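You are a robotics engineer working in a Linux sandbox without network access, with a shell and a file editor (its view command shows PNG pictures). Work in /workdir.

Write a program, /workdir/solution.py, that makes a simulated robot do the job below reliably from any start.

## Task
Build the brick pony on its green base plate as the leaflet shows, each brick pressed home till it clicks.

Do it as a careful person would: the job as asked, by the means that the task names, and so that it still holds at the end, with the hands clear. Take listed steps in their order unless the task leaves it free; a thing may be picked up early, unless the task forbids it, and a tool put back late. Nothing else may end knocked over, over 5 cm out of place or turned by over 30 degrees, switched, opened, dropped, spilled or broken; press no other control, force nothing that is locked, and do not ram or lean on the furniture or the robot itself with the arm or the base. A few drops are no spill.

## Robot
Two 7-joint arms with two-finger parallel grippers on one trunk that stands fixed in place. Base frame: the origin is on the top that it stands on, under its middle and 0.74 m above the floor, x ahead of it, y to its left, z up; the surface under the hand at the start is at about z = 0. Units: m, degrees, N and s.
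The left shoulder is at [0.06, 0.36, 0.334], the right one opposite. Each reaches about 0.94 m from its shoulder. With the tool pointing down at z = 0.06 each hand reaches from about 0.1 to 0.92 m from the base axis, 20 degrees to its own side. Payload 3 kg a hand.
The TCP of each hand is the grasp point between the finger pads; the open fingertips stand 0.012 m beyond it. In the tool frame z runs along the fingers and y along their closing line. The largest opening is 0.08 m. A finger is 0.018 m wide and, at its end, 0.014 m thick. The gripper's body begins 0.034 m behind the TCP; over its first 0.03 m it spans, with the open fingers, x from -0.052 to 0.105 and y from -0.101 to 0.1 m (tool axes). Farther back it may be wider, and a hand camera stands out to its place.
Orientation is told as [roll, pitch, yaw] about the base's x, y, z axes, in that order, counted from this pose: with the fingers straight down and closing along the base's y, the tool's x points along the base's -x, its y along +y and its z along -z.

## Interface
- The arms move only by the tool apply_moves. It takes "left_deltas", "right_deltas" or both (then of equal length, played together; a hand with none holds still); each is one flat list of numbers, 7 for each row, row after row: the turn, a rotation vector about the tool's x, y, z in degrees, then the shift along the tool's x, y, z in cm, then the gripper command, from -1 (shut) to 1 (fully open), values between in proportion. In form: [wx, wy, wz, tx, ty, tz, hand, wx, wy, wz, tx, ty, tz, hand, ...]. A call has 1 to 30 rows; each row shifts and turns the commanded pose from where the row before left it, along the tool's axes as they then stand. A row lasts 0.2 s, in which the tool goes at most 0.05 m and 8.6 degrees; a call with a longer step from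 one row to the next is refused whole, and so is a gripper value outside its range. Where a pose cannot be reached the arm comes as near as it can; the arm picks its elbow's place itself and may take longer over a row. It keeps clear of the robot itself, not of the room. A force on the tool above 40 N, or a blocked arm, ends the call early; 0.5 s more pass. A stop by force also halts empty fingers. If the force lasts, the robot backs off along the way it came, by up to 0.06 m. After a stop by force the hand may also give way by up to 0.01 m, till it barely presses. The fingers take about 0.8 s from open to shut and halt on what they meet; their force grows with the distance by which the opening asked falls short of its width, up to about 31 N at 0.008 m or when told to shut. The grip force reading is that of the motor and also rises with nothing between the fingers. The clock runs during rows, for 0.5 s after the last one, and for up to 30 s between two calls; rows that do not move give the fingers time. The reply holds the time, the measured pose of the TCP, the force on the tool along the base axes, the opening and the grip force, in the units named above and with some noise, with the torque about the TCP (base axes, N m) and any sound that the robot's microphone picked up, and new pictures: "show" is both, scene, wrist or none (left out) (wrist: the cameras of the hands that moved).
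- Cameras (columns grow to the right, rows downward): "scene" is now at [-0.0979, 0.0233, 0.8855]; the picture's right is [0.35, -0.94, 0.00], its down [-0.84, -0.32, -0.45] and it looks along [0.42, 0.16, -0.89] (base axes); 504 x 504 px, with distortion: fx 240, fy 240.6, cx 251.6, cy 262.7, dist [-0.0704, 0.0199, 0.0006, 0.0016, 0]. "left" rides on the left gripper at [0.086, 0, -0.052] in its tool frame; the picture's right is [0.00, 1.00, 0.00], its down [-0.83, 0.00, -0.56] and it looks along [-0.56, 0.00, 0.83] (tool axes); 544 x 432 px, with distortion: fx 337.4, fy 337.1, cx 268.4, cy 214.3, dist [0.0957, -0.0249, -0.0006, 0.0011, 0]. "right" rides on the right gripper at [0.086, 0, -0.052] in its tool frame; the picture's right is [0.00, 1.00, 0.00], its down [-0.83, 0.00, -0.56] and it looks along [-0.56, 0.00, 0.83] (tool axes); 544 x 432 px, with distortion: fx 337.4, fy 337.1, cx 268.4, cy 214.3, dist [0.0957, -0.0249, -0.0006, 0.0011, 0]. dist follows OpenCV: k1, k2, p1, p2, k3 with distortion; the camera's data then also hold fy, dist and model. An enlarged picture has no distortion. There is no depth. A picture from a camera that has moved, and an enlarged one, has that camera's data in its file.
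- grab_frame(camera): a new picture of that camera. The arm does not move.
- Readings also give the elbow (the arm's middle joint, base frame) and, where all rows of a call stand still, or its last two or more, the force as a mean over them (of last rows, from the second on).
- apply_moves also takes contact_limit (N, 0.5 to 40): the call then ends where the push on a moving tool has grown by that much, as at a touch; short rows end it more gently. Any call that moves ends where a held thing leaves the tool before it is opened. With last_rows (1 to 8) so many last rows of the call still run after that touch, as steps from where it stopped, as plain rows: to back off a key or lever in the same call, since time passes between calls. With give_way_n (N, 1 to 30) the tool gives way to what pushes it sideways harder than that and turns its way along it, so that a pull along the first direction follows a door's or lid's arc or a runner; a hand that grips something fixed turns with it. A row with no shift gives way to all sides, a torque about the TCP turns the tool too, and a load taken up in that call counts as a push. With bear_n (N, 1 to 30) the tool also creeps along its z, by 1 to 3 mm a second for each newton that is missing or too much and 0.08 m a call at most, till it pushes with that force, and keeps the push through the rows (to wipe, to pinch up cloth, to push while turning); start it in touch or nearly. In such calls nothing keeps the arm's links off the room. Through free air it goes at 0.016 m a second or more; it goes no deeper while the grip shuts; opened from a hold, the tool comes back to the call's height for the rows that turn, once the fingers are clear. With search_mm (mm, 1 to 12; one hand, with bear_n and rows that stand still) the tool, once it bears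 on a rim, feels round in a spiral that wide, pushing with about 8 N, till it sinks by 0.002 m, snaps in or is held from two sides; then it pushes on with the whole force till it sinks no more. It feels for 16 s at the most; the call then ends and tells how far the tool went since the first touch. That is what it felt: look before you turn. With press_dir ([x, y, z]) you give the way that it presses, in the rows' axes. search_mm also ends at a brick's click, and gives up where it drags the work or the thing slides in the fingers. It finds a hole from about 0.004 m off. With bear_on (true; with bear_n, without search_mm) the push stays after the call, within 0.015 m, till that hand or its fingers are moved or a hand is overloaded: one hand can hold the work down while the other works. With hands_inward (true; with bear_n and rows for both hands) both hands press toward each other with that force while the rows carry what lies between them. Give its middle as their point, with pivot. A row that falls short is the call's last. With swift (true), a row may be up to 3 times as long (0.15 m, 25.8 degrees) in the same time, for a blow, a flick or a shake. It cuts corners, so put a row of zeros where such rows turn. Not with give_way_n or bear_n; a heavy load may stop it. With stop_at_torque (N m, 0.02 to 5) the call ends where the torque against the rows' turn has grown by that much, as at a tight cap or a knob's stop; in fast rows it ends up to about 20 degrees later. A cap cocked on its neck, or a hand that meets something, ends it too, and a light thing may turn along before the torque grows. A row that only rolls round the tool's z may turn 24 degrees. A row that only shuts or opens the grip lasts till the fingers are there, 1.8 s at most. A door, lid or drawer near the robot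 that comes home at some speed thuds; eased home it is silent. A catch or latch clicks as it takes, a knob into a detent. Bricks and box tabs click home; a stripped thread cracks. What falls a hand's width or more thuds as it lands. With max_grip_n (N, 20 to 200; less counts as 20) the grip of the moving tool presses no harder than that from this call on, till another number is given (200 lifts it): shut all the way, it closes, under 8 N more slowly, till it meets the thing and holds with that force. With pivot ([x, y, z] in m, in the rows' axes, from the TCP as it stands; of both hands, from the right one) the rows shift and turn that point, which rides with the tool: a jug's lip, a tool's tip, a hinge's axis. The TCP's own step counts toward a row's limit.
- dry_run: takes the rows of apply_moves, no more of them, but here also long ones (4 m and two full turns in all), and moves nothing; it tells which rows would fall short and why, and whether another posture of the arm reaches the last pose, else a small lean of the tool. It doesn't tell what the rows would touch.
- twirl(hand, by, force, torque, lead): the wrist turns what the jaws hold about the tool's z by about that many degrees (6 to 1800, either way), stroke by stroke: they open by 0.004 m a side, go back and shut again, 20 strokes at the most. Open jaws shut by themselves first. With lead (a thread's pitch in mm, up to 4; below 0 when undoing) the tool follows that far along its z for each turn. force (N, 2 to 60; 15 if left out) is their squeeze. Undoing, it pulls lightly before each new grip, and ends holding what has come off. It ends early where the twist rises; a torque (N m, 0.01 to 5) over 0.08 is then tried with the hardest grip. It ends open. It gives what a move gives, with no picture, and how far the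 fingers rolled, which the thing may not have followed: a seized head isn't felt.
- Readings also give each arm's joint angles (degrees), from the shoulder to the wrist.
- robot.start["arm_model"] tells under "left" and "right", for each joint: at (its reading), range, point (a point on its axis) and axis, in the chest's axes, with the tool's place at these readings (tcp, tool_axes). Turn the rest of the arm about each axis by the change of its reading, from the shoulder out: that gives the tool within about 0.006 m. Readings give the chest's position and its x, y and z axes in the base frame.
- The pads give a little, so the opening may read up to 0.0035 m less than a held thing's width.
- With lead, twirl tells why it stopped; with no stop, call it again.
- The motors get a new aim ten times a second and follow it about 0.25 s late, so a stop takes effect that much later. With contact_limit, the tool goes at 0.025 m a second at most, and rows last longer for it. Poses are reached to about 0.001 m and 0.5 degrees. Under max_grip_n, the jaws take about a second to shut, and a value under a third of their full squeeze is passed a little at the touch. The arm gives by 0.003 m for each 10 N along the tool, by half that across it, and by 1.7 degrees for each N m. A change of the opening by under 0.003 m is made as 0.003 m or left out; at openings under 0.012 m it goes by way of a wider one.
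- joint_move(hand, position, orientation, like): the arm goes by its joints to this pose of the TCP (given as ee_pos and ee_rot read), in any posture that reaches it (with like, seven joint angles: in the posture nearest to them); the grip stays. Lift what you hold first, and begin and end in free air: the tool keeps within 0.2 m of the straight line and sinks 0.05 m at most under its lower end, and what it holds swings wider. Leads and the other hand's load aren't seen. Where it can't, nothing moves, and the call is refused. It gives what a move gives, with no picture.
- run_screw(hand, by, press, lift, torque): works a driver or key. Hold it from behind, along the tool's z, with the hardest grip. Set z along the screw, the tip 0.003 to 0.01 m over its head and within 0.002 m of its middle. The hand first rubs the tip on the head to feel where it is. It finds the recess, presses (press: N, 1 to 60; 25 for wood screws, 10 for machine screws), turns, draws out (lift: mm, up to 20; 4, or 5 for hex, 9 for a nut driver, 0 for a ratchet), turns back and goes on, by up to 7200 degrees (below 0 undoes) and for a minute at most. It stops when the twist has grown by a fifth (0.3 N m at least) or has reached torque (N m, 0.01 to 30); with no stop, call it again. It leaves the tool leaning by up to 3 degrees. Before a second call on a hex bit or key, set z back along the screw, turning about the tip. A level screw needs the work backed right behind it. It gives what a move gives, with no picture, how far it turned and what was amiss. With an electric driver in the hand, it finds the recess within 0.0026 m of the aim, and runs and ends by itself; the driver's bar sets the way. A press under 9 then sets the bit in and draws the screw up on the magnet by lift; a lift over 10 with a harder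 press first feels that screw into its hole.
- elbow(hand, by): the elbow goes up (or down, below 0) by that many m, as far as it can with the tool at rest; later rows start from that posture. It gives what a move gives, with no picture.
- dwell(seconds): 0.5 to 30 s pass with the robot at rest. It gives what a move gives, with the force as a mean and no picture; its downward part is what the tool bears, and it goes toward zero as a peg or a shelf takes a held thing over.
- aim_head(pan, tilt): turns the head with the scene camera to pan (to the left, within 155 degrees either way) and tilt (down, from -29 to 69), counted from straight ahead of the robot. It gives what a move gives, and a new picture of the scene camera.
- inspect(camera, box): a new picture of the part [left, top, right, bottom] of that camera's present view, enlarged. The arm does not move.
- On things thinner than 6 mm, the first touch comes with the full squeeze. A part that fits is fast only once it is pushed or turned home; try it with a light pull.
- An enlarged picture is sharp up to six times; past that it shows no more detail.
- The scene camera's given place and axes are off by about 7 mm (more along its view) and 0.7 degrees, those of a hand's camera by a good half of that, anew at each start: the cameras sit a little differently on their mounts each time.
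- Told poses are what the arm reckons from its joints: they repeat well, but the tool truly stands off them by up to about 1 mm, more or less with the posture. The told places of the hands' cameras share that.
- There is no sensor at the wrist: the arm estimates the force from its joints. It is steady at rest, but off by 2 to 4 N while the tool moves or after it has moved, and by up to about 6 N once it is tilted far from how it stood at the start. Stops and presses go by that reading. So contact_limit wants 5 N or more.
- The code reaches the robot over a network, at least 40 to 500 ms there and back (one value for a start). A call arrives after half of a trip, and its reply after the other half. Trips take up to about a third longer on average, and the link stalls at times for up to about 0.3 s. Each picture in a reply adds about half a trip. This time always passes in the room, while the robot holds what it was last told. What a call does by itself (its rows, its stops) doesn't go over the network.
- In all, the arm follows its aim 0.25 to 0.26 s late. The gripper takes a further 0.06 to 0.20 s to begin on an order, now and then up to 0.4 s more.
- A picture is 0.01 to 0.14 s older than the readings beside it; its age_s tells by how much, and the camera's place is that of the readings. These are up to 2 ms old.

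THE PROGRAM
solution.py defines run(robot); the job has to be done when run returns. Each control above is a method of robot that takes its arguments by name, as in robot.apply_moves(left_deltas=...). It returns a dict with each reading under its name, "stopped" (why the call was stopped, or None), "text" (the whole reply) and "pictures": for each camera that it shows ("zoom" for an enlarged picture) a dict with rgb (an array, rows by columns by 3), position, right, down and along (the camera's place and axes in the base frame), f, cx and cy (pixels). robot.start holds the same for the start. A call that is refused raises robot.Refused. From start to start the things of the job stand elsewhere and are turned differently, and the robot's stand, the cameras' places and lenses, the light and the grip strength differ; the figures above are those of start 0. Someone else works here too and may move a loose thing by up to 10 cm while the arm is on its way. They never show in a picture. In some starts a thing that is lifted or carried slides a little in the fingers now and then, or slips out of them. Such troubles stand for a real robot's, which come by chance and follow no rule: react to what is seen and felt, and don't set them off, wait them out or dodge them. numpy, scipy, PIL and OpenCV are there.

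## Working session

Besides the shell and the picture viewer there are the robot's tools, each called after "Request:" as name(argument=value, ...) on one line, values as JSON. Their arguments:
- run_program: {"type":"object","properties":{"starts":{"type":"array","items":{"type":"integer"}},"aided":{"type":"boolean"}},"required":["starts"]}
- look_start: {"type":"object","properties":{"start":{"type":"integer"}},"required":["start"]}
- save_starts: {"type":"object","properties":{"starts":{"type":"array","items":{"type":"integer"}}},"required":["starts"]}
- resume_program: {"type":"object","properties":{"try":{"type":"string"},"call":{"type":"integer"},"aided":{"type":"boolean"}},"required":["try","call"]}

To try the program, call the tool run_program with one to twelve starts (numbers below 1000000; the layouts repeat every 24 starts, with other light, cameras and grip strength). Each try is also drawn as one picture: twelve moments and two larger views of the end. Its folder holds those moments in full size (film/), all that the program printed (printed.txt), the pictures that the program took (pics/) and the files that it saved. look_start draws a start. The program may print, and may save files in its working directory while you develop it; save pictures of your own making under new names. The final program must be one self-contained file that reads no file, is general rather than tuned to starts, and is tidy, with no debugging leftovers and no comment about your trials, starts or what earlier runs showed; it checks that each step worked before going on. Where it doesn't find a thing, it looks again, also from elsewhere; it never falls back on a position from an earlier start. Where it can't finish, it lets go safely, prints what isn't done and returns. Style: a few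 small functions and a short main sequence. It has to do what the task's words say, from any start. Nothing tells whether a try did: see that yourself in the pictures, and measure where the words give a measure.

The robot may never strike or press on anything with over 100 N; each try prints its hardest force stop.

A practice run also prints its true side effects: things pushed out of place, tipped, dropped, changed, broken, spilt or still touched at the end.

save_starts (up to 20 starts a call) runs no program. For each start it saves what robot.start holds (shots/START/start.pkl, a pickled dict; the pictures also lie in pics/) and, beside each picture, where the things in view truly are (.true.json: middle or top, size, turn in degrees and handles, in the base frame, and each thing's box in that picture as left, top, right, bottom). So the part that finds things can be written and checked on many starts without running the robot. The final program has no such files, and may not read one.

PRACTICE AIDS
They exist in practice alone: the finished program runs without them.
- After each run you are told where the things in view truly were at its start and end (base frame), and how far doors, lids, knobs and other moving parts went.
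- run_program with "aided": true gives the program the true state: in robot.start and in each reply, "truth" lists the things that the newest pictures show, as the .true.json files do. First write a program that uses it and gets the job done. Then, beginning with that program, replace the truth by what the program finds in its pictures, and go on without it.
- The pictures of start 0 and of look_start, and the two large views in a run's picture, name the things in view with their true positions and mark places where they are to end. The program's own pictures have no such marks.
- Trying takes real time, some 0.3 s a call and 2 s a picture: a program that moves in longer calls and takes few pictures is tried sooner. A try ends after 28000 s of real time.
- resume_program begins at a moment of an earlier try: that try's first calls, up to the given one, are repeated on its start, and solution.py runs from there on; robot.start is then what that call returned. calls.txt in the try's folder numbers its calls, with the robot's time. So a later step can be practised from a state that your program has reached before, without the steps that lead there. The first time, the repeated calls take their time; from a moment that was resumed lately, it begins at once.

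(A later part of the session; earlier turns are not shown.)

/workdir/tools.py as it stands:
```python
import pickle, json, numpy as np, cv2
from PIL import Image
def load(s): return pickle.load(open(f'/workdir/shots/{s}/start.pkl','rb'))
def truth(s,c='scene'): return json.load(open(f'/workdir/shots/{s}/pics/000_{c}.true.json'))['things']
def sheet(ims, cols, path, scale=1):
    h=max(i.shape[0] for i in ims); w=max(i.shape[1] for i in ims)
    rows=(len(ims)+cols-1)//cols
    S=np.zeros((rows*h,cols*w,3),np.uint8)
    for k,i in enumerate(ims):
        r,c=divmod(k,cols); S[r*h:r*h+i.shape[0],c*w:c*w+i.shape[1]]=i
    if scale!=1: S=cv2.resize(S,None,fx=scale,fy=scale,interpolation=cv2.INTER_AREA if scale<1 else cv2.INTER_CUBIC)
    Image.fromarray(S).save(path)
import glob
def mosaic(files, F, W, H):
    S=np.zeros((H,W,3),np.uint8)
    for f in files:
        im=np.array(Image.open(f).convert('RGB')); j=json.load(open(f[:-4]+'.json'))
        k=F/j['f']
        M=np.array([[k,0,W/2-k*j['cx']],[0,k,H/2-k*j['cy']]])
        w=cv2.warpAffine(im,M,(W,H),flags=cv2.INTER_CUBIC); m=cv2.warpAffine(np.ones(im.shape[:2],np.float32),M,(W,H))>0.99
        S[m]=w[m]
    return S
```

```bash
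cd /workdir && cat p_bench.py p_debug.py p_look.py
```

```text
# ---------------------------------------------------------------- the bench and the ways across it

Route = namedtuple("Route", "lack clear height detour postures")


def backed(hands, distance=0.05):
    return hands @ pose((0, 0, distance))


def raised(hands, height):
    return pose((0, 0, height)) @ hands


class Bench:
    """What is known of the work: the leaflet, the plate, the steps done and the loose pieces."""

    def __init__(self, robot):
        self.robot, self.sounds = robot, Counter()
        self.arms = [Arm(robot, side, self.sounds) for side in ("left", "right")]
        self.leaflet, self.scene_error = None, np.eye(4)
        self.plate, self.plate_known = None, False
        self.done, self.loose, self.upset, self.failed, self.at_rest = [], [], set(), [], {}
        self.dice = np.random.default_rng(0)
        for arm in self.arms:
            parked = self.parking(arm)[None]
            self.at_rest[arm.sign] = arm_balls(arm.chain, arm.chain.solve(parked, arm.natural(parked))[0])

    @property
    def upright(self):
        """The wall, the leaflet and another that may stand to the left of the pieces; at first, all the room that they may take up."""
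        if self.leaflet is None:
            return [WALL, prism(np.array([0.65, 0, 0]), 0.2, 0.9, 0.25)]
        beside = max([0.39] + [piece.pose[1, 3] for piece in self.loose]) + 0.27
        return [WALL] + [LEAFLET.solids[0] @ inv(T) for T in (self.leaflet, pose((0.53, beside, 0)))]

    def unclicked(self):
        """How many joints of the steps done have not been heard to click, or have popped since."""
        return len(self.done) + self.sounds["pop"] - self.sounds["click"]

    def pony(self):
        return joined([MODELS["base"]] + [moved(MODELS[step.shape], step.slot) for step in self.done])

    def things(self, but=None, steps=None):
        """The solids of the loose pieces, the plate and the steps done, or those given."""
        parts = [(piece.shape, piece.pose) for piece in self.loose if piece is not but]
        if self.plate is not None:
            parts += [("base", self.plate)] + [(step.shape, self.plate @ step.slot) for step in steps or self.done]
        return [solid(*part) for part in parts]

    def parking(self, arm):
        return pose((0.15, arm.sign * 0.7, 0.38), arm.sign * 75)

    def clearances(self, arm, joints, things, opening, load=np.zeros((0, 4))):
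        """For each posture, with the other arm parked: the room to spare from the things around, and from the robot itself."""
        balls = arm_balls(arm.chain, joints)
        outer = np.concatenate([balls[:, 7:], placed(arm.chain.forward(joints)[0], np.r_[fingers(opening), load])], 1)
        around = [room(outer, FIXTURES) - 0.004, room(outer, self.upright) - 0.012, room(outer[:, 4:], things) - 0.002,
                  np.sign(room(balls, [TABLE]) - 0.001)]
        itself = [room(balls[:, 7:], COLUMNS), apart(balls[:, 11:], balls[:, :3]) - 0.025, apart(balls, self.at_rest[-arm.sign]) - 0.05,
                  0.3 * abs(joints[:, None] - arm.chain.limits).min((1, 2)) - 0.018]
        return np.array([np.min(around, 0), np.min(itself, 0) / 3])

    def reach(self, arm, hands, things=(), opening=0.04, back=(0.05, 0.02, 0)):
        """For each pose of the hand: the least slack on the way in to it, and the posture where that way begins."""
        best, postures = np.full(len(hands), -1.0), arm.natural(hands)
        for swing in (0, 35, -35):
            todo = np.flatnonzero(best < 0)
            if not len(todo):
                break
            seed = arm.natural(hands[todo], swing)
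            joints, slack, way = seed, np.ones(len(todo)), []
            for distance in back:
                joints, miss = arm.chain.solve(backed(hands[todo], distance), joints, 8 if way else 20)
                easy = (miss < 0.001) & (abs(joints - seed)[:, [2, 4, 6]] < 1.1).all(1) & (joints[:, 3] > 0.75)
                slack[~easy] = -1
                alive = slack >= 0
                if alive.any():
                    slack[alive] = np.minimum(slack[alive], self.clearances(arm, joints[alive], things, opening).min(0))
                way.append(joints)
            best[todo], postures[todo] = slack * (0.5 if swing else 1), way[0]
        return best, postures

    def route(self, arm, joints, height, detour):
        """Postures that rise to that height, swing over and come down to the given one. The detour shifts the swing's ends and middle."""
        level = np.linspace(arm.joints, joints, int(np.clip(abs(joints - arm.joints).max() / 0.12, 5, 20)))
        hands = arm.chain.forward(level)[0]
        hands[:, 2, 3] = np.maximum(hands[:, 2, 3], height)
        hands[:, 0, 3] -= np.maximum(0, backed(hands, 0.25)[:, 0, 3] - 0.58)
        hands[:, :3, 3] += np.transpose([np.interp(np.linspace(0, 2, len(hands)), (0, 1, 2), shifts) for shifts in detour.T])
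        level = arm.chain.solve(hands, level)[0]
        return np.r_[np.linspace(arm.joints, level[0], 5)[:-1], level, np.linspace(level[-1], joints, 5)[1:]]

    def rate(self, arm, joints, height, detour, caution):
        """A route, rated by how much it lacks of the room that it should keep; near its ends it needs no more than they have."""
        route = self.route(arm, joints, height, detour)
        fine = np.insert(route, range(1, len(route)), (route[1:] + route[:-1]) / 2, 0)
        load = corners(arm.load.shape, arm.load.pose) if arm.load else np.zeros((0, 4))
        spare = self.clearances(arm, fine, self.things() + [TABLE], arm.gap, load)
        at = arm.chain.forward(fine)[0][:, :3, 3]
        wanted = np.minimum(*(spare[:, [end]] + [[0.2], [0.03]] * norm(at - at[end], axis=1) for end in (0, -1)))
        lack = np.minimum(wanted, [[0.025], [caution]]) - spare
        risk = (np.minimum(wanted, 0) - spare)[0].max()
        return Route((np.maximum(lack * [[1], [3]] - 0.002, 0) ** 2).sum() + max(risk - 0.002, 0), risk < 0.002, height, detour, route)

    def travel(self, arm, goal, joints=None):
        """Take the hand to a pose, over whatever is in the way."""
        for other in self.arms:
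            if other is not arm and not other.parked:
                self.park(other)
        self.fly(arm, goal, joints)

    def park(self, arm):
        self.fly(arm, self.parking(arm))
        arm.parked = True

    def find_route(self, arm, joints, caution):
        """The lowest route that is clear, or else a detour, found by trial and error."""
        routes = []
        for height in np.arange(0.07 if self.plate_known else 0.23, 0.36, 0.04):
            routes.append(self.rate(arm, joints, height, np.zeros((3, 3)), caution))
            if routes[-1].lack < 1e-5:
                break
        route = min(routes, key=lambda route: route.lack)
        for _ in range(100):
            if route.clear and route.lack < 1e-4:
                break
            change = self.dice.normal(0, 0.06, (3, 3)) * (self.dice.random((3, 1)) < 0.6) * self.dice.random()
            route = min(route, self.rate(arm, joints, route.height, route.detour + change, caution), key=lambda route: route.lack)
        if _: log("fly", arm.side, mm(arm.chain.forward(joints[None])[0][0]), "trials", _, "lack %.4f" % route.lack ** 0.5, route.clear, "h %.2f" % route.height, route.detour.ravel())
        return route

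    def fly(self, arm, goal, joints=None):
        """Go to a pose. Where no way leads there, try again from halfway back along the way that the arm came."""
        if joints is None:
            joints = arm.chain.solve(goal[None], arm.natural(goal[None]))[0][0]
        for caution in (0.008, 0.013, 0.018):
            route = self.find_route(arm, joints, caution)
            way = list(arm.chain.forward(route.postures[1:-1])[0]) + [goal]
            if route.clear and arm.can_follow(way):
                arm.parked, arm.way_back = False, []
                arm.move(*way)
                arm.raise_elbow(joints)
                if abs(arm.joints - joints).max() > 1.2: log("posture", arm.side, np.degrees(arm.joints), np.degrees(joints))
                arm.way_back = way[:len(way) // 2 - 1:-1]
                return
            if arm.way_back and not arm.parked and norm((arm.way_back[0] - arm.pose)[:3, 3]) < 0.03:
                log("fly", "back")
                arm.move(*arm.way_back)
        raise Trouble(f"the {arm.side} arm finds no clear way")


import pickle, time
np.set_printoptions(suppress=True, linewidth=170, precision=2)
KEPT, BENCH = [], []
def mm(T): return np.r_[T[:3, 3] * 1000, Rotation.from_matrix(T[:3, :3]).as_euler('xyz', degrees=True)]
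def log(*a): print("[%d %.0f]" % (len(KEPT), max(a.t for a in BENCH[0].arms) if BENCH else 0), *a, flush=True)
def keep(picture, arm=None):
    b = BENCH[0] if BENCH else None
    KEPT.append(1)
    d = dict(picture=picture)
    if arm: d.update(side=arm.side, pose=arm.pose, gap=arm.gap, camera=arm.camera, load=arm.load and (arm.load.shape, arm.load.pose))
    if b: d.update(plate=b.plate, done=[STEPS.index(s) for s in b.done], loose=[(p.colour, p.shape, p.pose, p.score) for p in b.loose], leaflet=b.leaflet)
    pickle.dump(d, open("k%03d.pkl" % len(KEPT), "wb"))
def extra(r): return [l for l in r['text'].split('\n') if not l.startswith(('t:', 'left_', 'right_', 'chest', 'head', 'left joints', 'right joints', 'stops so'))]


# ---------------------------------------------------------------- looking

# Where each hand looks from: bearing, distance from its shoulder and lean, for the left arm.
OUTLOOKS = ((80, 0.31, 38), (32, 0.38, 36), (-8, 0.32, 40), (-36, 0.49, 34), (-66, 0.34, 38))


def within_reach(bench, arm, hands):
    """Of these poses, those that the open hand can take, each as (arm, pose, posture)."""
    slack, joints = bench.reach(arm, np.array(hands), bench.things(), 0.08, (0,))
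    return [(arm, hand, posture) for hand, posture, spare in zip(hands, joints, slack) if spare > 0.004]


def outlooks(bench, arm, attempt):
    """Poses from which a hand's camera sees its half of the table; each attempt has others."""
    turn, back = ((0, 0), (-18, 0.03), (16, -0.02), (-8, -0.04), (7, 0.06))[attempt]
    foot = arm.chain.points[0] * [1, 1, 0]
    return within_reach(bench, arm, [pose(foot, arm.sign * (bearing + turn)) @ pose((distance - back, 0, 0.27), 0, lean + 100 * back)
                                     for bearing, distance, lean in OUTLOOKS])


def looks(bench, outlooks):
    """The views from these outlooks, one after the other, but for those that the arm does not get to."""
    for arm, hand, joints in outlooks:
        with contextlib.suppress(Trouble):
            bench.travel(arm, hand, joints)
            yield arm.look()


def close_looks(bench, point, distance, arms=None):
    for arm in sorted(arms or bench.arms, key=lambda arm: arm.parked):
        hands = [pose(point, arm.bearing(point) + turn, lean) @ pose((-0.025, 0, distance))
                 for lean in (15, 30, 45, 0) for turn in (0, 60, -60)]
        yield from looks(bench, within_reach(bench, arm, hands)[:2])


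def far_looks(bench, near, arms, first=0):
    """Views of the whole table, over and over from other places, beginning near that point."""
    for attempt in range(first, 5):
        ahead = [outlook for arm in arms for outlook in outlooks(bench, arm, attempt)]
        yield from looks(bench, sorted(ahead, key=lambda outlook: (outlook[0].parked, norm(outlook[1][:2, 3] - near[:2]))))


def overlap(a, b):
    return min(room(corners(one.shape, one.pose)[None], [solid(two.shape, two.pose)])[0] for one, two in ((a, b), (b, a))) < -0.002


def merged(pieces):
    """Of sightings that cover each other, the best."""
    kept = []
    for piece in sorted(pieces, key=lambda piece: -piece.score):
        if not any(overlap(piece, other) for other in kept):
            kept.append(piece)
    return kept


def alike(piece):
    """The poses that a piece cannot be told from."""
    return [piece.pose @ pose(yaw=turn) for turn in range(0, 360, 30 if piece.shape == "peg" else symmetry(SHAPES[piece.shape]))]


def level(T):
    return pose(T[:3, 3] * [1, 1, 0], yaw_of(T))


def calibrate(arm, views):
    """Find how the hand's camera sits on its mount from where it shows the finger pads, and put the views right."""
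    guesses, fits = [pose((0, 0, 0.002 * z)) for z in (0, 1, -1, 2, -2, 3, -3, 4, -4)], []
    for view in views:
        in_hand = copy.copy(view)
        in_hand.camera, in_hand.blockers = arm.camera, []
        fits.append(track(in_hand, pads_model(arm.gap), guesses, 0.012, slack=np.repeat([1, 0.002], 3)))
    log("pads", arm.side, [(mm(T), round(float(shown), 2)) for T, shown in fits if T is not None])
    fits = [twist(T) for T, shown in fits if shown > 0.6]
    if not fits:
        raise Trouble(f"the {arm.side} camera does not show its fingers")
    told, arm.camera = arm.camera, inv(nudge(np.median(fits, 0))) @ arm.camera
    for view in views:
        view.camera = view.camera @ inv(told) @ arm.camera


def kind(piece):
    return piece.colour, piece.shape


def missing(bench):
    """The kinds of the pieces still to be built in whose place is not known."""
    return Counter(map(kind, STEPS[len(bench.done):])) - Counter(map(kind, bench.loose))


def surplus(bench):
    return Counter(map(kind, bench.loose)) - Counter(map(kind, STEPS[len(bench.done):]))


def note_plate(bench, view):
    """Take the plate's pose from a view, if it shows; of its two ways round, the one that the pony has."""
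    for ways in plate_guesses(view):
        if bench.plate is not None:
            ways.sort(key=lambda T: abs(yaw_of(inv(bench.plate) @ T)))
        same, flipped = (track(view, bench.pony(), [T], 0.026, range(-8, 9, 2), NEARLY_FLAT) for T in ways)
        T, shown = flipped if flipped[1] > same[1] + 0.04 and bench.done else same
        log("plate seen", T is not None and mm(T), same[1], flipped[1])
        if shown > 0.45:
            bench.plate, bench.plate_known = level(T), True
            return True


def note(bench, view):
    """Take what a view shows into what is known. Gives the pieces that are new."""
    if not bench.plate_known:
        note_plate(bench, view)
    view.blockers += bench.things()[len(bench.loose):]
    seen = [piece for piece in detect(view, bench.upset) if room(corners(piece.shape, piece.pose)[None], FIXTURES)[0] > -0.012]
    known, bench.loose = bench.loose, merged(bench.loose + seen)
    return [piece for piece in bench.loose if not any(overlap(piece, other) for other in known)]


def confirm(bench, piece):
    """Replace a sighting by what shows in its place from near by."""
    for view in itertools.islice(close_looks(bench, piece.pose[:3, 3], 0.1), 2):
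        bench.loose = [other for other in bench.loose if not overlap(piece, other)]
        if any(overlap(piece, other) for other in note(bench, view)):
            return


def find_pieces(bench, views):
    """Have a close look at the kinds that seem too many; then go through these views till no piece is missing."""
    for piece in sorted(bench.loose, key=lambda piece: piece.score):
        if piece in bench.loose and kind(piece) in surplus(bench):
            log("surplus", kind(piece), mm(piece.pose), int(piece.score))
            confirm(bench, piece)
    for view in views if missing(bench) else ():
        log("missing", dict(missing(bench)))
        for piece in note(bench, view):
            log("  found", piece.colour, piece.shape, piece.rest, mm(piece.pose), int(piece.score))
            confirm(bench, piece)
            log("  confirmed", [(p.colour, p.shape, p.rest, int(p.score)) for p in bench.loose if overlap(p, piece)])
        if not missing(bench):
            return


def find_strays(bench, near):
    """Look for pieces that have fallen or been moved, first round that point."""
    bench.upset |= set(missing(bench))
    find_pieces(bench, itertools.chain(itertools.islice(close_looks(bench, near * [1, 1, 0], 0.2), 2), far_looks(bench, near, bench.arms)))


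def find_plate(bench, near, arms):
    """Look for the plate where it was, and else all over the table; take its exact pose from near by."""
    def shows(views):
        return any(note_plate(bench, view) for view in views)

    distance = 0.11 + (bench.done[-1].slot[2, 3] if bench.done else 0)
    if bench.plate is None or not shows(close_looks(bench, bench.plate[:3, 3], distance, arms)):
        if not (bench.plate_known or shows(far_looks(bench, near, arms))):
            raise Trouble("the base plate is nowhere to be seen")
        shows(close_looks(bench, bench.plate[:3, 3], distance, arms))


def scene_picture(bench):
    picture, = bench.robot.inspect(camera="scene", box=[100, 110, 404, 414])["pictures"].values()
    keep(picture)  #DBG
    return picture


def note_leaflet(bench, picture, known=None):
    unprinted = dict(picture, rgb=cv2.morphologyEx(picture["rgb"], cv2.MORPH_CLOSE, np.ones((5, 5))))
    bench.leaflet = find_leaflet(View(unprinted, bench.scene_error @ camera_of(picture)), known)
    if bench.leaflet is not known: log("LEAFLET", mm(bench.leaflet))


def survey(bench):
    """Find the leaflet, the plate and the loose pieces, and how the three cameras truly sit."""
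    for arm in bench.arms:
        bench.park(arm)
    bench.robot.aim_head(pan=0, tilt=58)
    picture, middle = scene_picture(bench), pose((0.3, 0, 0))
    note_leaflet(bench, picture)
    for arm in bench.arms:
        views = list(looks(bench, outlooks(bench, arm, 0)))
        calibrate(arm, views)
        for view in views:
            note(bench, view)
    find_plate(bench, middle[:3, 3], bench.arms)
    find_pieces(bench, far_looks(bench, middle[:3, 3], bench.arms, 1))
    log("loose", len(bench.loose), [(p.colour, p.shape, int(p.score)) for p in bench.loose])
    parts = [("base", bench.plate)] + [(piece.shape, piece.pose) for piece in bench.loose]
    spread = joined([moved(MODELS[shape], inv(middle) @ T) for shape, T in parts])
    bench.scene_error = middle @ inv(search(View(picture, camera_of(picture)), spread, middle, 0.032, np.arange(-1.5, 2, 0.5), step=0.002))
    note_leaflet(bench, picture)
    return True
```

```bash
cd /workdir && grep -n "" runs/023_start26/printed.txt | cut -c1-260 | sed -n '1,400p' | grep -n -B8 -A6 "row 8" | head -90
```

```text
215-215:[68 650]   push [ 0.42  0.42  1.77 -0.04 -0.36  0.13] [-1.9 -0.7  6.9]
216-216:[68 651] told ['heard: click']
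217-217:[68 651]   push [ 0.08  0.1   0.16 -0.04 -0.26  0.13] [-1.4 -1.5  9.3]
218-218:[68 652] seen 0 [ 0.5 -0.6  2.4]
219-219:[68 654] === step 11 yellow tile
220-220:[69 654] pick yellow tile 0 right [ 415.72 -341.66   12.6     0.      0.    -54.16] hold [ 0.   0.  12.6  0.   0.   0. ]
221-221:[70 662] piece [-0.18 -0.37 -0.    0.    0.   -0.14] 0.94
222-222:[70 662] colours {'yellow': 0.96}
223:223:[70 665] told ['stopped in row 8 (right hand): the force on the tool passed its limit at 40 N (the readings are from after the stop); the commanded pose is now the measured one']
224:224:[70 665] TROUBLE the right hand did not get to its place: stopped in row 8 (right hand): the force on the tool passed its limit at 40 N (the readings are from after the stop); the commanded pose is now the measured one
225-225:[73 680] plate seen [ 402.24 -106.83    0.54    0.01   -0.04   18.98] 0.7273964640730448 0.6028204839125615
226-226:[73 680] === step 11 yellow tile
227-227:[74 680] pick yellow tile 0 right [ 415.32 -341.74   12.6     0.     -0.     35.7 ] hold [ 0.   0.  12.6  0.   0.   0. ]
228-228:[75 690] piece [ 0.33  0.24 -0.    0.    0.    0.09] 0.89
229-229:[75 690] colours {'yellow': 0.93}
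230:230:[75 694] told ['stopped in row 8 (right hand): the force on the tool passed its limit at 40 N (the readings are from after the stop); the commanded pose is now the measured one']
231:231:[75 694] TROUBLE the right hand did not get to its place: stopped in row 8 (right hand): the force on the tool passed its limit at 40 N (the readings are from after the stop); the commanded pose is now the measured one
232-232:[78 708] plate seen [ 402.29 -106.88    0.5    -0.02   -0.07   19.07] 0.74337047326974 0.6116114513624383
233-233:[78 708] === step 11 yellow tile
234-234:[79 708] pick yellow tile 0 right [ 415.44 -341.35   12.6     0.     -0.    125.79] hold [  0.    0.   12.6   0.    0.  180. ]
235-235:[80 720] piece [-0.62 -0.01 -0.   -0.   -0.    0.09] 0.89
236-236:[80 720] colours {'yellow': 0.77}
237:237:[80 723] told ['stopped in row 8 (right hand): the force on the tool passed its limit at 40 N (the readings are from after the stop); the commanded pose is now the measured one']
238:238:[80 723] TROUBLE the right hand did not get to its place: stopped in row 8 (right hand): the force on the tool passed its limit at 40 N (the readings are from after the stop); the commanded pose is now the measured one
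239-239:[83 739] plate seen [ 402.09 -107.04    0.65   -0.03   -0.01   19.06] 0.734598522838298 0.6042743159026555
240-240:[83 739] === step 11 yellow tile
241-241:[84 739] pick yellow tile 0 right [ 415.07 -340.85   12.6     0.     -0.   -144.12] hold [  0.    0.   12.6   0.    0.  180. ]
242-242:[85 750] piece [-0.7  -0.4  -0.   -0.   -0.   -0.33] 0.94
243-243:[85 750] colours {'yellow': 0.97}
244-244:[85 756] grip 0.031 [-0.23 -0.06 -0.1  -0.2   0.1  -0.15] [ 0.29 -1.05  0.43]
```

```bash
cd /workdir && export OMP_NUM_THREADS=1 && cat show.py && python show.py 023_start26 70 71 75 76 80 81 85 && ls runs/023_start26 | head -30; grep -n "66[0-9]\.\|69[0-5]\." runs/023_start26/calls.txt | cut -c1-250 | head -20
```

```text
import sys, pickle, numpy as np
from tools import sheet
d=sys.argv[1]; ims=[pickle.load(open(f'runs/{d}/k{int(k):03d}.pkl','rb'))['picture']['rgb'] for k in sys.argv[2:]]
sheet(ims,min(3,len(ims)),'v/show.png')
calls.txt
film
film.png
k001.pkl
k002.pkl
k003.pkl
k004.pkl
k005.pkl
k006.pkl
k007.pkl
k008.pkl
k009.pkl
k010.pkl
k011.pkl
k012.pkl
k013.pkl
k014.pkl
k015.pkl
k016.pkl
k017.pkl
k018.pkl
k019.pkl
k020.pkl
k021.pkl
k022.pkl
k023.pkl
k024.pkl
k025.pkl
k026.pkl
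k027.pkl
376:376 661.8 s apply_moves
377:377 662.1 s grab_frame
378:378 662.6 s dry_run
379:379 665.0 s apply_moves
380:380 666.4 s apply_moves
381:381 667.5 s apply_moves
382:382 668.9 s apply_moves
383:383 669.1 s grab_frame
384:384 669.6 s dry_run
392:392 690.5 s apply_moves
393:393 690.7 s grab_frame
394:394 691.3 s dry_run
395:395 693.7 s apply_moves
396:396 695.1 s apply_moves
```

View /workdir/v/show.png

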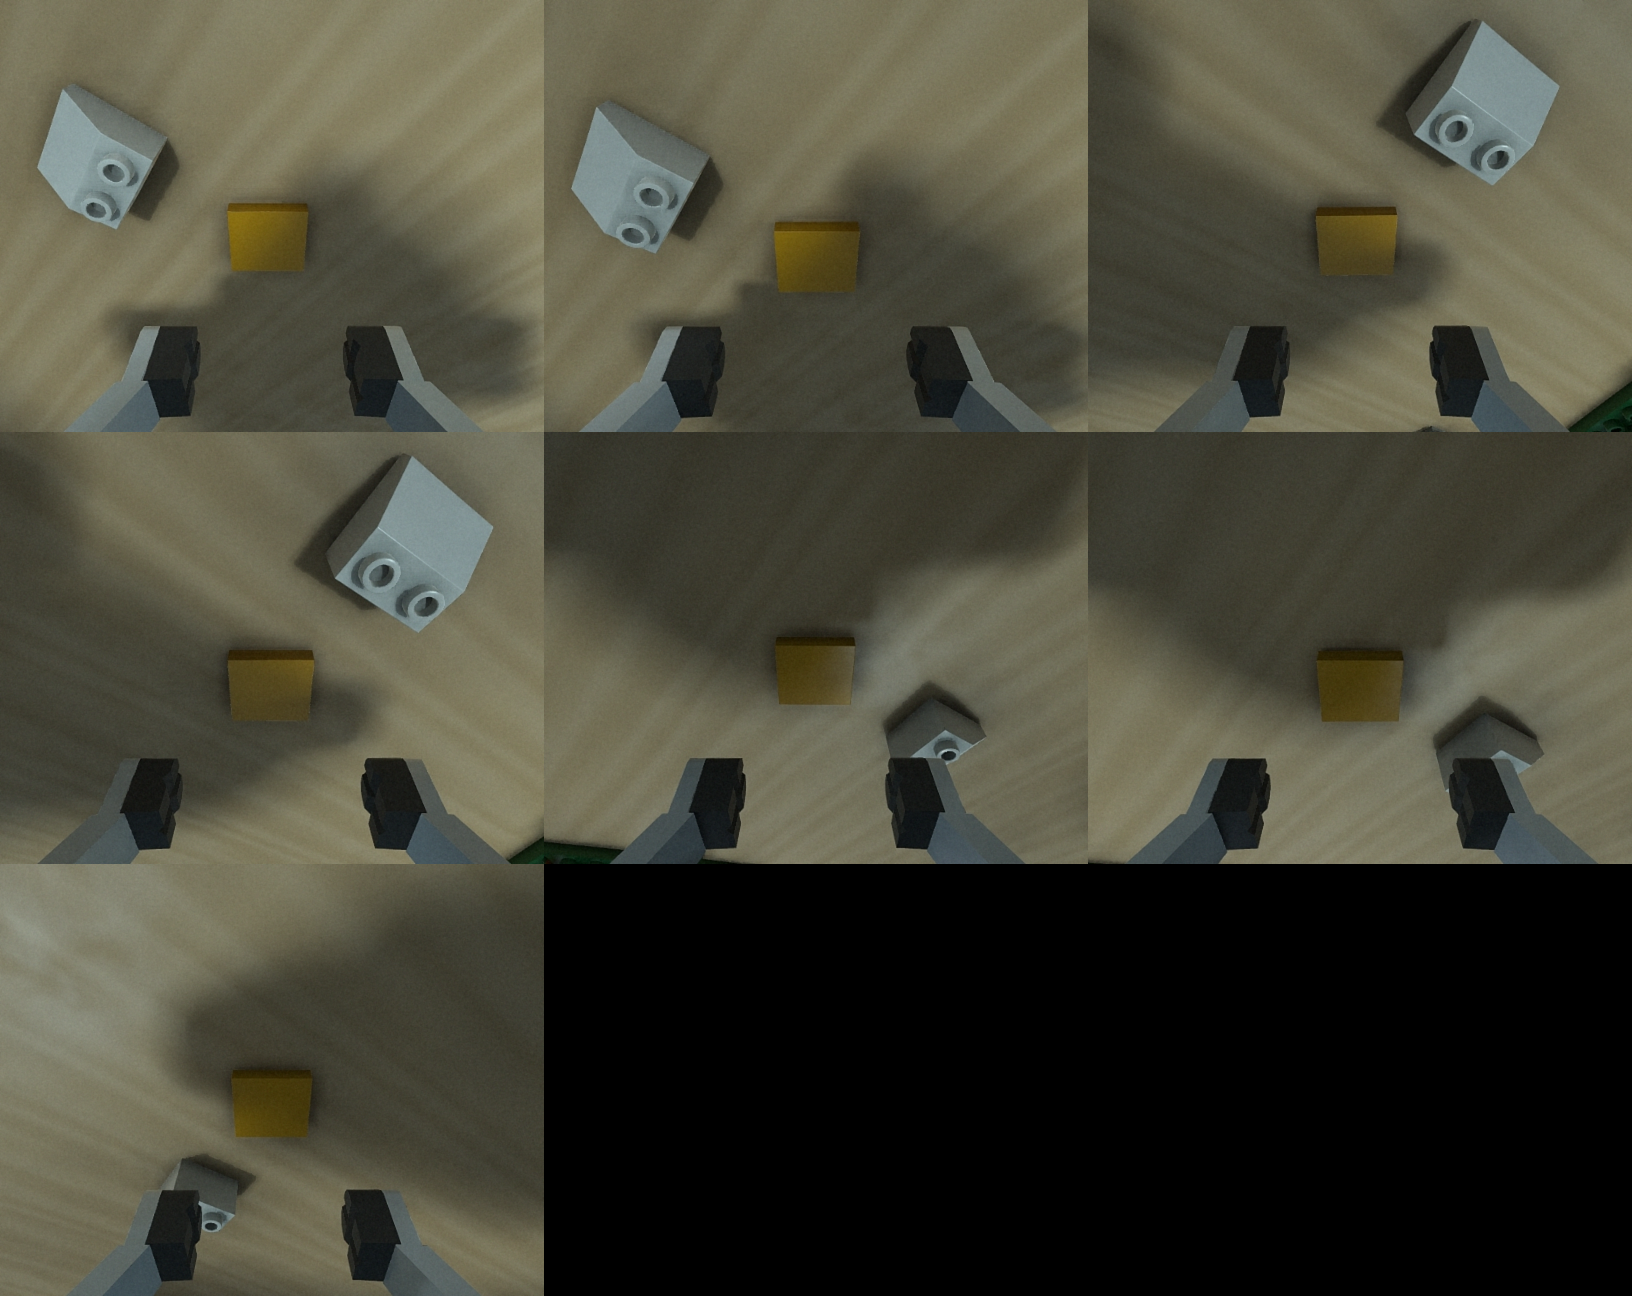

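```bash
cd /workdir && grep -B14 -A8 "row 1" runs/023_start29/printed.txt | cut -c1-230; echo ------; grep -B6 -A14 "missed" runs/023_start28/printed.txt | cut -c1-230
```

```text
[56 498]   push [ 0.03  0.15  2.7  -0.09  0.27 -0.02] [-2.1 -0.1  1.4]
[56 499]   push [ 0.08  0.02  2.7  -0.09  0.27 -0.02] [-3.1 -2.3  7.9]
[56 500]   push [-0.11 -0.11  1.9  -0.09  0.27  0.08] [-3.  -3.2  9.9]
[56 501]   push [ 0.12  0.08  0.4  -0.19  0.27  0.08] [-3.2 -3.9 10.5]
[56 502] told ['heard: click']
[56 502]   push [ 0.23 -0.16 -0.1  -0.09  0.17  0.08] [-3.1 -5.1 12.6]
[56 503] seen 0 [-2.7 -0.7  4.5]
[56 506] === step 6 white 2x6
[57 506] pick white 2x6 0 left [ 253.4  -355.58   18.     -0.     28.     77.42] hold [  0.   0.  18.   0.  28. -15.]
[57 520] elbow 0.030 [-34.9 -45.5 -32.5] [-56.7 -39.2 -15.4] [-75.19 -37.34  -0.  ] [ 0.04 -0.22 -0.2 ] 1.5
[57 520] fly left [ 258.51 -332.67   62.15    0.02   28.     77.46] trials 71 lack 0.0089 True h 0.19 [ 0.12  0.01  0.03 -0.15 -0.08  0.06  0.07 -0.   -0.08]
[57 541] elbow 0.020 [36.1 56.2 37.3] [43.7 51.8 29.7] [45.11 51.25 28.45] [ 0.34  0.19 -0.73] 1.3
[58 541] piece [-0.1   1.48  0.    0.    0.   -0.26] 0.84
[58 541] colours {'white': 0.25}
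[58 541] dry left hand would fall short: row 1 (row 1: the arm would meet the robot's body; short by 0.009 m and 0.0 degrees; no clear posture reaches the last pose from here; it does with the tool turned by [-15.0, 3.0, 0.0] degr
[58 541] TROUBLE the white piece has to be taken another way
[60 558] plate seen [258.07 -26.13   0.08  -0.4   -0.13 117.18] 0.6960105578154545 0.6968871218752789
[60 558] === step 6 white 2x6
[61 558] pick white 2x6 0 right [ 253.59 -348.43   18.      0.     46.     77.17] hold [  7.24  -1.94  18.     0.    46.   -15.  ]
[61 576] short [-1.47  2.71  0.39 -0.1  -0.2   0.3 ] [0.19 0.36 0.39] [-21. -53. -42. 144. -32.  82.  31.]
[61 579] elbow 0.063 [-20.5 -53.2 -42.5] [-58.7 -38.6 -14.1] [-75.19 -37.35   0.  ] [-0.25  0.14  0.2 ] 1.8
[62 590] piece [ 0.95  0.53 -0.    0.   -0.    0.16] 0.91
[62 590] colours {'white': 0.25}
--
[66 641] seen 0 [-1.5  0.1  5.3]
[66 644] === step 7 white 2x3
[67 644] pick white 2x3 0 right [370.71  48.38  18.    -0.    -0.    81.98] hold [ 7.  0. 18.  0.  0.  0.]
[68 649] piece [-1.11  0.4   0.   -0.   -0.    0.19] 0.85
[68 649] colours {'white': 0.2}
[68 653] grip 0.031 [ 0.28 -0.13 -0.2   0.   -0.2  -0.07] [-2.63 -0.75  0.99]
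[69 659] held [-0.37 -0.3   0.79 -0.08 -0.07  0.21] 0.77
[69 659] plate [-1.43  0.16  0.48 -0.25 -0.05  0.21] 0.72 near [0.11 0.03 0.03] 0.62
[70 661] plate [ 0.49  0.33  0.73 -0.25 -0.2  -0.01] 0.78 near [-0.04 -0.02  0.01] 0.77
[70 664]   miss 2 [-0.45 -0.14  0.19] 0.02 [-0.23  0.26] [-1.  -0.5 -1.9]
[70 666]   push [ 0.51  0.02  2.71 -0.23  0.26 -0.12] [-0.9 -1.2  3.2]
[70 667]   push [ 0.52 -0.11  1.42 -0.23  0.36 -0.12] [-2.7 -3.2  8. ]
[70 668] told ['heard: click']
[70 668]   push [ 0.57 -0.57  0.19 -0.23  0.16 -0.02] [-4.  -1.   8.5]
[70 669] told ['stopped in row 1 (right hand): the force on the tool passed its limit at 40 N (the readings are from after the stop); the commanded pose is now the measured one']
[70 669] seen 0 [-2.5 -0.3 -2. ]
[70 671] === step 8 blue 2x2
[71 671] pick blue 2x2 0 right [ 425.13 -205.5    18.     -0.     -0.    122.26] hold [ 0.  0. 18.  0.  0.  0.]
[72 678] piece [ 0.22  0.92  0.   -0.   -0.    0.23] 0.84
[72 678] colours {'white': 0.03, 'blue': 0.89, 'brown': 0.0}
[72 683] grip 0.031 [-0.59  0.54 -0.2   0.2   0.2   0.11] [-0.23  1.18 -0.14]
[73 690] held [-0.13 -0.28 -3.61 -0.04 -0.37  0.56] 0.83
[73 690] plate [-0.03  2.4   0.65 -0.12 -0.09 -0.46] 0.77 near [ 0.01 -0.02  0.05] 0.73
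------
[73 863] === step 11 yellow tile
[74 863] pick yellow tile 0 left [ 438.08 -158.77   12.6    -0.      0.      7.83] hold [  0.    0.   12.6   0.    0.  180. ]
[74 879] elbow 0.014 [ 79.6  42.6 -27.2] [ 70.4  40.  -17.3] [53.92 38.34  0.01] [-0.   0.  -0.2] 1.2
[75 879] piece [-0.22 -1.5  -0.    0.   -0.    0.97] 0.91
[75 879] colours {'yellow': 0.96}
[75 883] grip 0.0 [ 0.06 -0.97  0.   -0.1  -0.    0.1 ] [ 1.   -0.17  0.28]
[75 883] TROUBLE the fingers missed the yellow piece
[77 892] missing {('yellow', 'tile'): 1}
[77 892]   found yellow tile 0 [ 394.46 -195.78   -0.     -0.      0.     11.41] 30
[78 897]   confirmed [('yellow', 'tile', 0, 32)]
[79 901] plate seen [ 301.5  -192.19    0.01   -0.4    -0.15  104.43] 0.7423743168284954 0.673879466433984
[79 901] === step 11 yellow tile
[80 901] pick yellow tile 0 left [ 394.37 -195.94   12.6    -0.      0.   -168.92] hold [ 0.   0.  12.6  0.   0.   0. ]
[81 916] piece [ 0.57  0.36 -0.    0.    0.   -0.35] 0.91
[81 916] colours {'yellow': 0.97}
[81 920] grip 0.0309 [ 0.58  0.5  -0.5   0.   -0.   -0.03] [-0.72  1.24  0.3 ]
[81 928] elbow 0.010 [37.2 29.2 29.8] [45.7 27.  21.1] [66.33 25.29  0.01] [0.42 0.41 0.5 ] 1.1
[82 928] held [ 1.45 -0.   -0.48 -0.12  0.22  1.05] 0.85
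[82 928] plate [-0.7   1.64  0.09  0.49 -0.04  0.05] 0.73 near [0.01 0.   0.06] 0.77
[83 930] plate [ 0.06  0.22 -0.01  0.48  0.01 -0.01] 0.72 near [-0.04  0.08  0.14] 0.71
[83 932]   miss 1 [0.16 0.24 0.6 ] -0.14 [-0.38  0.12] [-1.  -0.2 -0.2]
```

```bash
cd /workdir && grep -h -A3 "pick yellow tile\|pick pink plate" runs/023_start*/printed.txt | grep "grip\|pick" | cut -c1-200
```

```text
[78 633] pick yellow tile 0 right [ 421.71 -287.43   12.6    -0.      0.    141.34] hold [  0.    0.   12.6   0.    0.  180. ]
[79 644] grip 0.0309 [-0.67  0.29  0.1   0.   -0.1  -0.01] [ 1.18 -0.58  0.53]
[140 1289] pick pink plate 0 left [199.87  -9.5   12.6    0.    -0.    -3.01] hold [  0.    0.   12.6   0.    0.  180. ]
[141 1302] grip 0.0309 [-0.03  0.62 -0.1  -0.4  -0.    0.01] [ 0.79 -1.26  0.4 ]
[69 654] pick yellow tile 0 right [ 415.72 -341.66   12.6     0.      0.    -54.16] hold [ 0.   0.  12.6  0.   0.   0. ]
[74 680] pick yellow tile 0 right [ 415.32 -341.74   12.6     0.     -0.     35.7 ] hold [ 0.   0.  12.6  0.   0.   0. ]
[79 708] pick yellow tile 0 right [ 415.44 -341.35   12.6     0.     -0.    125.79] hold [  0.    0.   12.6   0.    0.  180. ]
[84 739] pick yellow tile 0 right [ 415.07 -340.85   12.6     0.     -0.   -144.12] hold [  0.    0.   12.6   0.    0.  180. ]
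[85 756] grip 0.031 [-0.23 -0.06 -0.1  -0.2   0.1  -0.15] [ 0.29 -1.05  0.43]
[116 1107] pick pink plate 0 right [ 191.08 -433.16   15.15    0.     51.    -12.13] hold [ -0.   -15.    15.15   0.    51.   -90.  ]
[117 1133] grip 0.031 [ 0.37 -0.25  0.22  0.14  0.    0.05] [ 2.97 -0.39  2.88]
[118 1153] pick pink plate 0 right [340.     0.    12.6    0.     0.    52.09] hold [ 0.   0.  12.6  0.   0.   0. ]
[119 1165] grip 0.031 [-0.19 -0.34  0.7  -0.2  -0.2  -0.13] [ 0.3  -0.3   0.97]
[70 686] pick yellow tile 0 left [267.26 -77.75  12.6   -0.    -0.   -26.27] hold [  0.    0.   12.6   0.    0.  180. ]
[71 699] grip 0.0308 [ 0.47  0.12 -0.2   0.   -0.1   0.12] [-1.82  1.41 -0.05]
[106 1072] pick pink plate 0 left [416.63 134.68  12.6    0.    -0.    25.28] hold [  0.    0.   12.6   0.    0.  180. ]
[107 1085] grip 0.0308 [-0.66 -0.52 -0.1  -0.1  -0.2   0.23] [-2.58  0.71  2.69]
[74 863] pick yellow tile 0 left [ 438.08 -158.77   12.6    -0.      0.      7.83] hold [  0.    0.   12.6   0.    0.  180. ]
[80 901] pick yellow tile 0 left [ 394.37 -195.94   12.6    -0.      0.   -168.92] hold [ 0.   0.  12.6  0.   0.   0. ]
[81 920] grip 0.0309 [ 0.58  0.5  -0.5   0.   -0.   -0.03] [-0.72  1.24  0.3 ]
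[111 1338] pick pink plate 0 left [ 425.55 -301.97   12.6     0.      0.    139.75] hold [ 0.   0.  12.6  0.   0.   0. ]
[85 808] pick yellow tile 0 right [ 339.51 -467.79   14.52    0.     15.    -31.86] hold [  0.     0.    14.52   0.    15.   -90.  ]
[93 890] pick yellow tile 0 right [ 347.53 -477.83   14.52    0.     15.    -31.69] hold [  0.     0.    14.52   0.    15.   -90.  ]
[95 940] pick yellow tile 0 right [380.     0.    12.6    0.     0.   138.38] hold [ 0.   0.  12.6  0.   0.   0. ]
[126 1287] pick pink plate 0 right [ 350.46 -192.61   12.6    -0.      0.     81.85] hold [ 0.   0.  12.6  0.   0.   0. ]
[127 1300] grip 0.0309 [-0.35 -0.33 -0.   -0.1   0.2  -0.11] [-0.63  0.67  4.64]
[75 854] pick yellow tile 0 right [ 331.01 -101.59   12.6    -0.     -0.     82.46] hold [ 0.   0.  12.6  0.   0.   0. ]
[76 866] grip 0.0306 [ 0.38  0.25 -0.2  -0.3   0.1   0.07] [-0.63  0.3   0.58]
[113 1382] pick pink plate 0 right [433.55  -2.99  12.6    0.     0.     0.16] hold [ 0.   0.  12.6  0.   0.   0. ]
[114 1398] grip 0.0306 [ 1.15 -0.61  0.   -0.    0.1  -0.15] [-0.67 -0.66  2.62]
[86 860] pick yellow tile 0 left [ 186.82 -210.35   15.42   -0.     28.     15.91] hold [ 0.    0.   15.42  0.   28.    0.  ]
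[87 875] grip 0.031 [-0.21 -0.4   0.09  0.13  0.1  -0.06] [0.04 0.21 0.95]
[88 888] pick yellow tile 0 left [360.    40.    12.6    0.     0.   -66.85] hold [  0.    0.   12.6   0.    0.  180. ]
[89 897] grip 0.031 [-0.57  0.24 -0.1   0.1   0.   -0.12] [-0.9   1.58  1.85]
[118 1194] pick pink plate 0 right [ 283.37 -413.86   15.42   -0.    -28.   -177.99] hold [  7.5   -0.    15.42   0.   -28.   180.  ]
[119 1210] grip 0.031 [ 0.11 -0.14  0.03  0.07  0.3   0.13] [-0.75 -0.82  1.16]
[120 1236] pick pink plate 0 right [320.    40.    12.6    0.     0.    21.99] hold [ 0.   0.  12.6  0.   0.   0. ]
[67 699] pick yellow tile 0 right [158.21 100.11  14.52  -0.    15.    50.57] hold [ 0.    0.   14.52  0.   15.    0.  ]
[69 740] pick yellow tile 0 right [280.     0.    12.6    0.     0.   -31.43] hold [  0.    0.   12.6   0.    0.  180. ]
[70 752] grip 0.0307 [-0.19  0.41 -0.1   0.    0.   -0.22] [0.   0.17 1.08]
[112 1215] pick pink plate 0 left [ 80.08 -69.4   15.42  -0.   -28.   138.57] hold [ -0.    -7.5   15.42   0.   -28.    90.  ]
[114 1273] pick pink plate 0 left [340.     0.    12.6    0.     0.   -17.11] hold [  0.    0.   12.6   0.    0.  180. ]
[115 1283] grip 0.0307 [-0.3   0.14 -0.2   0.    0.1  -0.27] [-1.25 -2.6   0.04]
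```

```bash
cd /workdir && ls runs/023_start29 | grep -v "^k"; ls runs | tail -30; grep -c "passed its limit" runs/02[0-3]_*/printed.txt
```

```text
calls.txt
film
film.png
pics
printed.txt
solution.py
015_start1
016_start22
017_start22
018_start12
018_start17
018_start22
019_start0
019_start12
019_start17
019_start19
019_start22
019_start3
020_start0
020_start12
020_start17
020_start19
020_start22
020_start3
021_start12
022_start19
022_start22
022_start9
023_start25
023_start26
023_start27
023_start28
023_start29
023_start30
023_start31
023_start32
runs/020_start0/printed.txt:0
runs/020_start12/printed.txt:0
runs/020_start17/printed.txt:2
runs/020_start19/printed.txt:0
runs/020_start22/printed.txt:0
runs/020_start3/printed.txt:0
runs/021_start12/printed.txt:2
runs/022_start19/printed.txt:0
runs/022_start22/printed.txt:0
runs/022_start9/printed.txt:2
runs/023_start25/printed.txt:0
runs/023_start26/printed.txt:6
runs/023_start27/printed.txt:0
runs/023_start28/printed.txt:0
runs/023_start29/printed.txt:1
runs/023_start30/printed.txt:0
runs/023_start31/printed.txt:0
runs/023_start32/printed.txt:0
```

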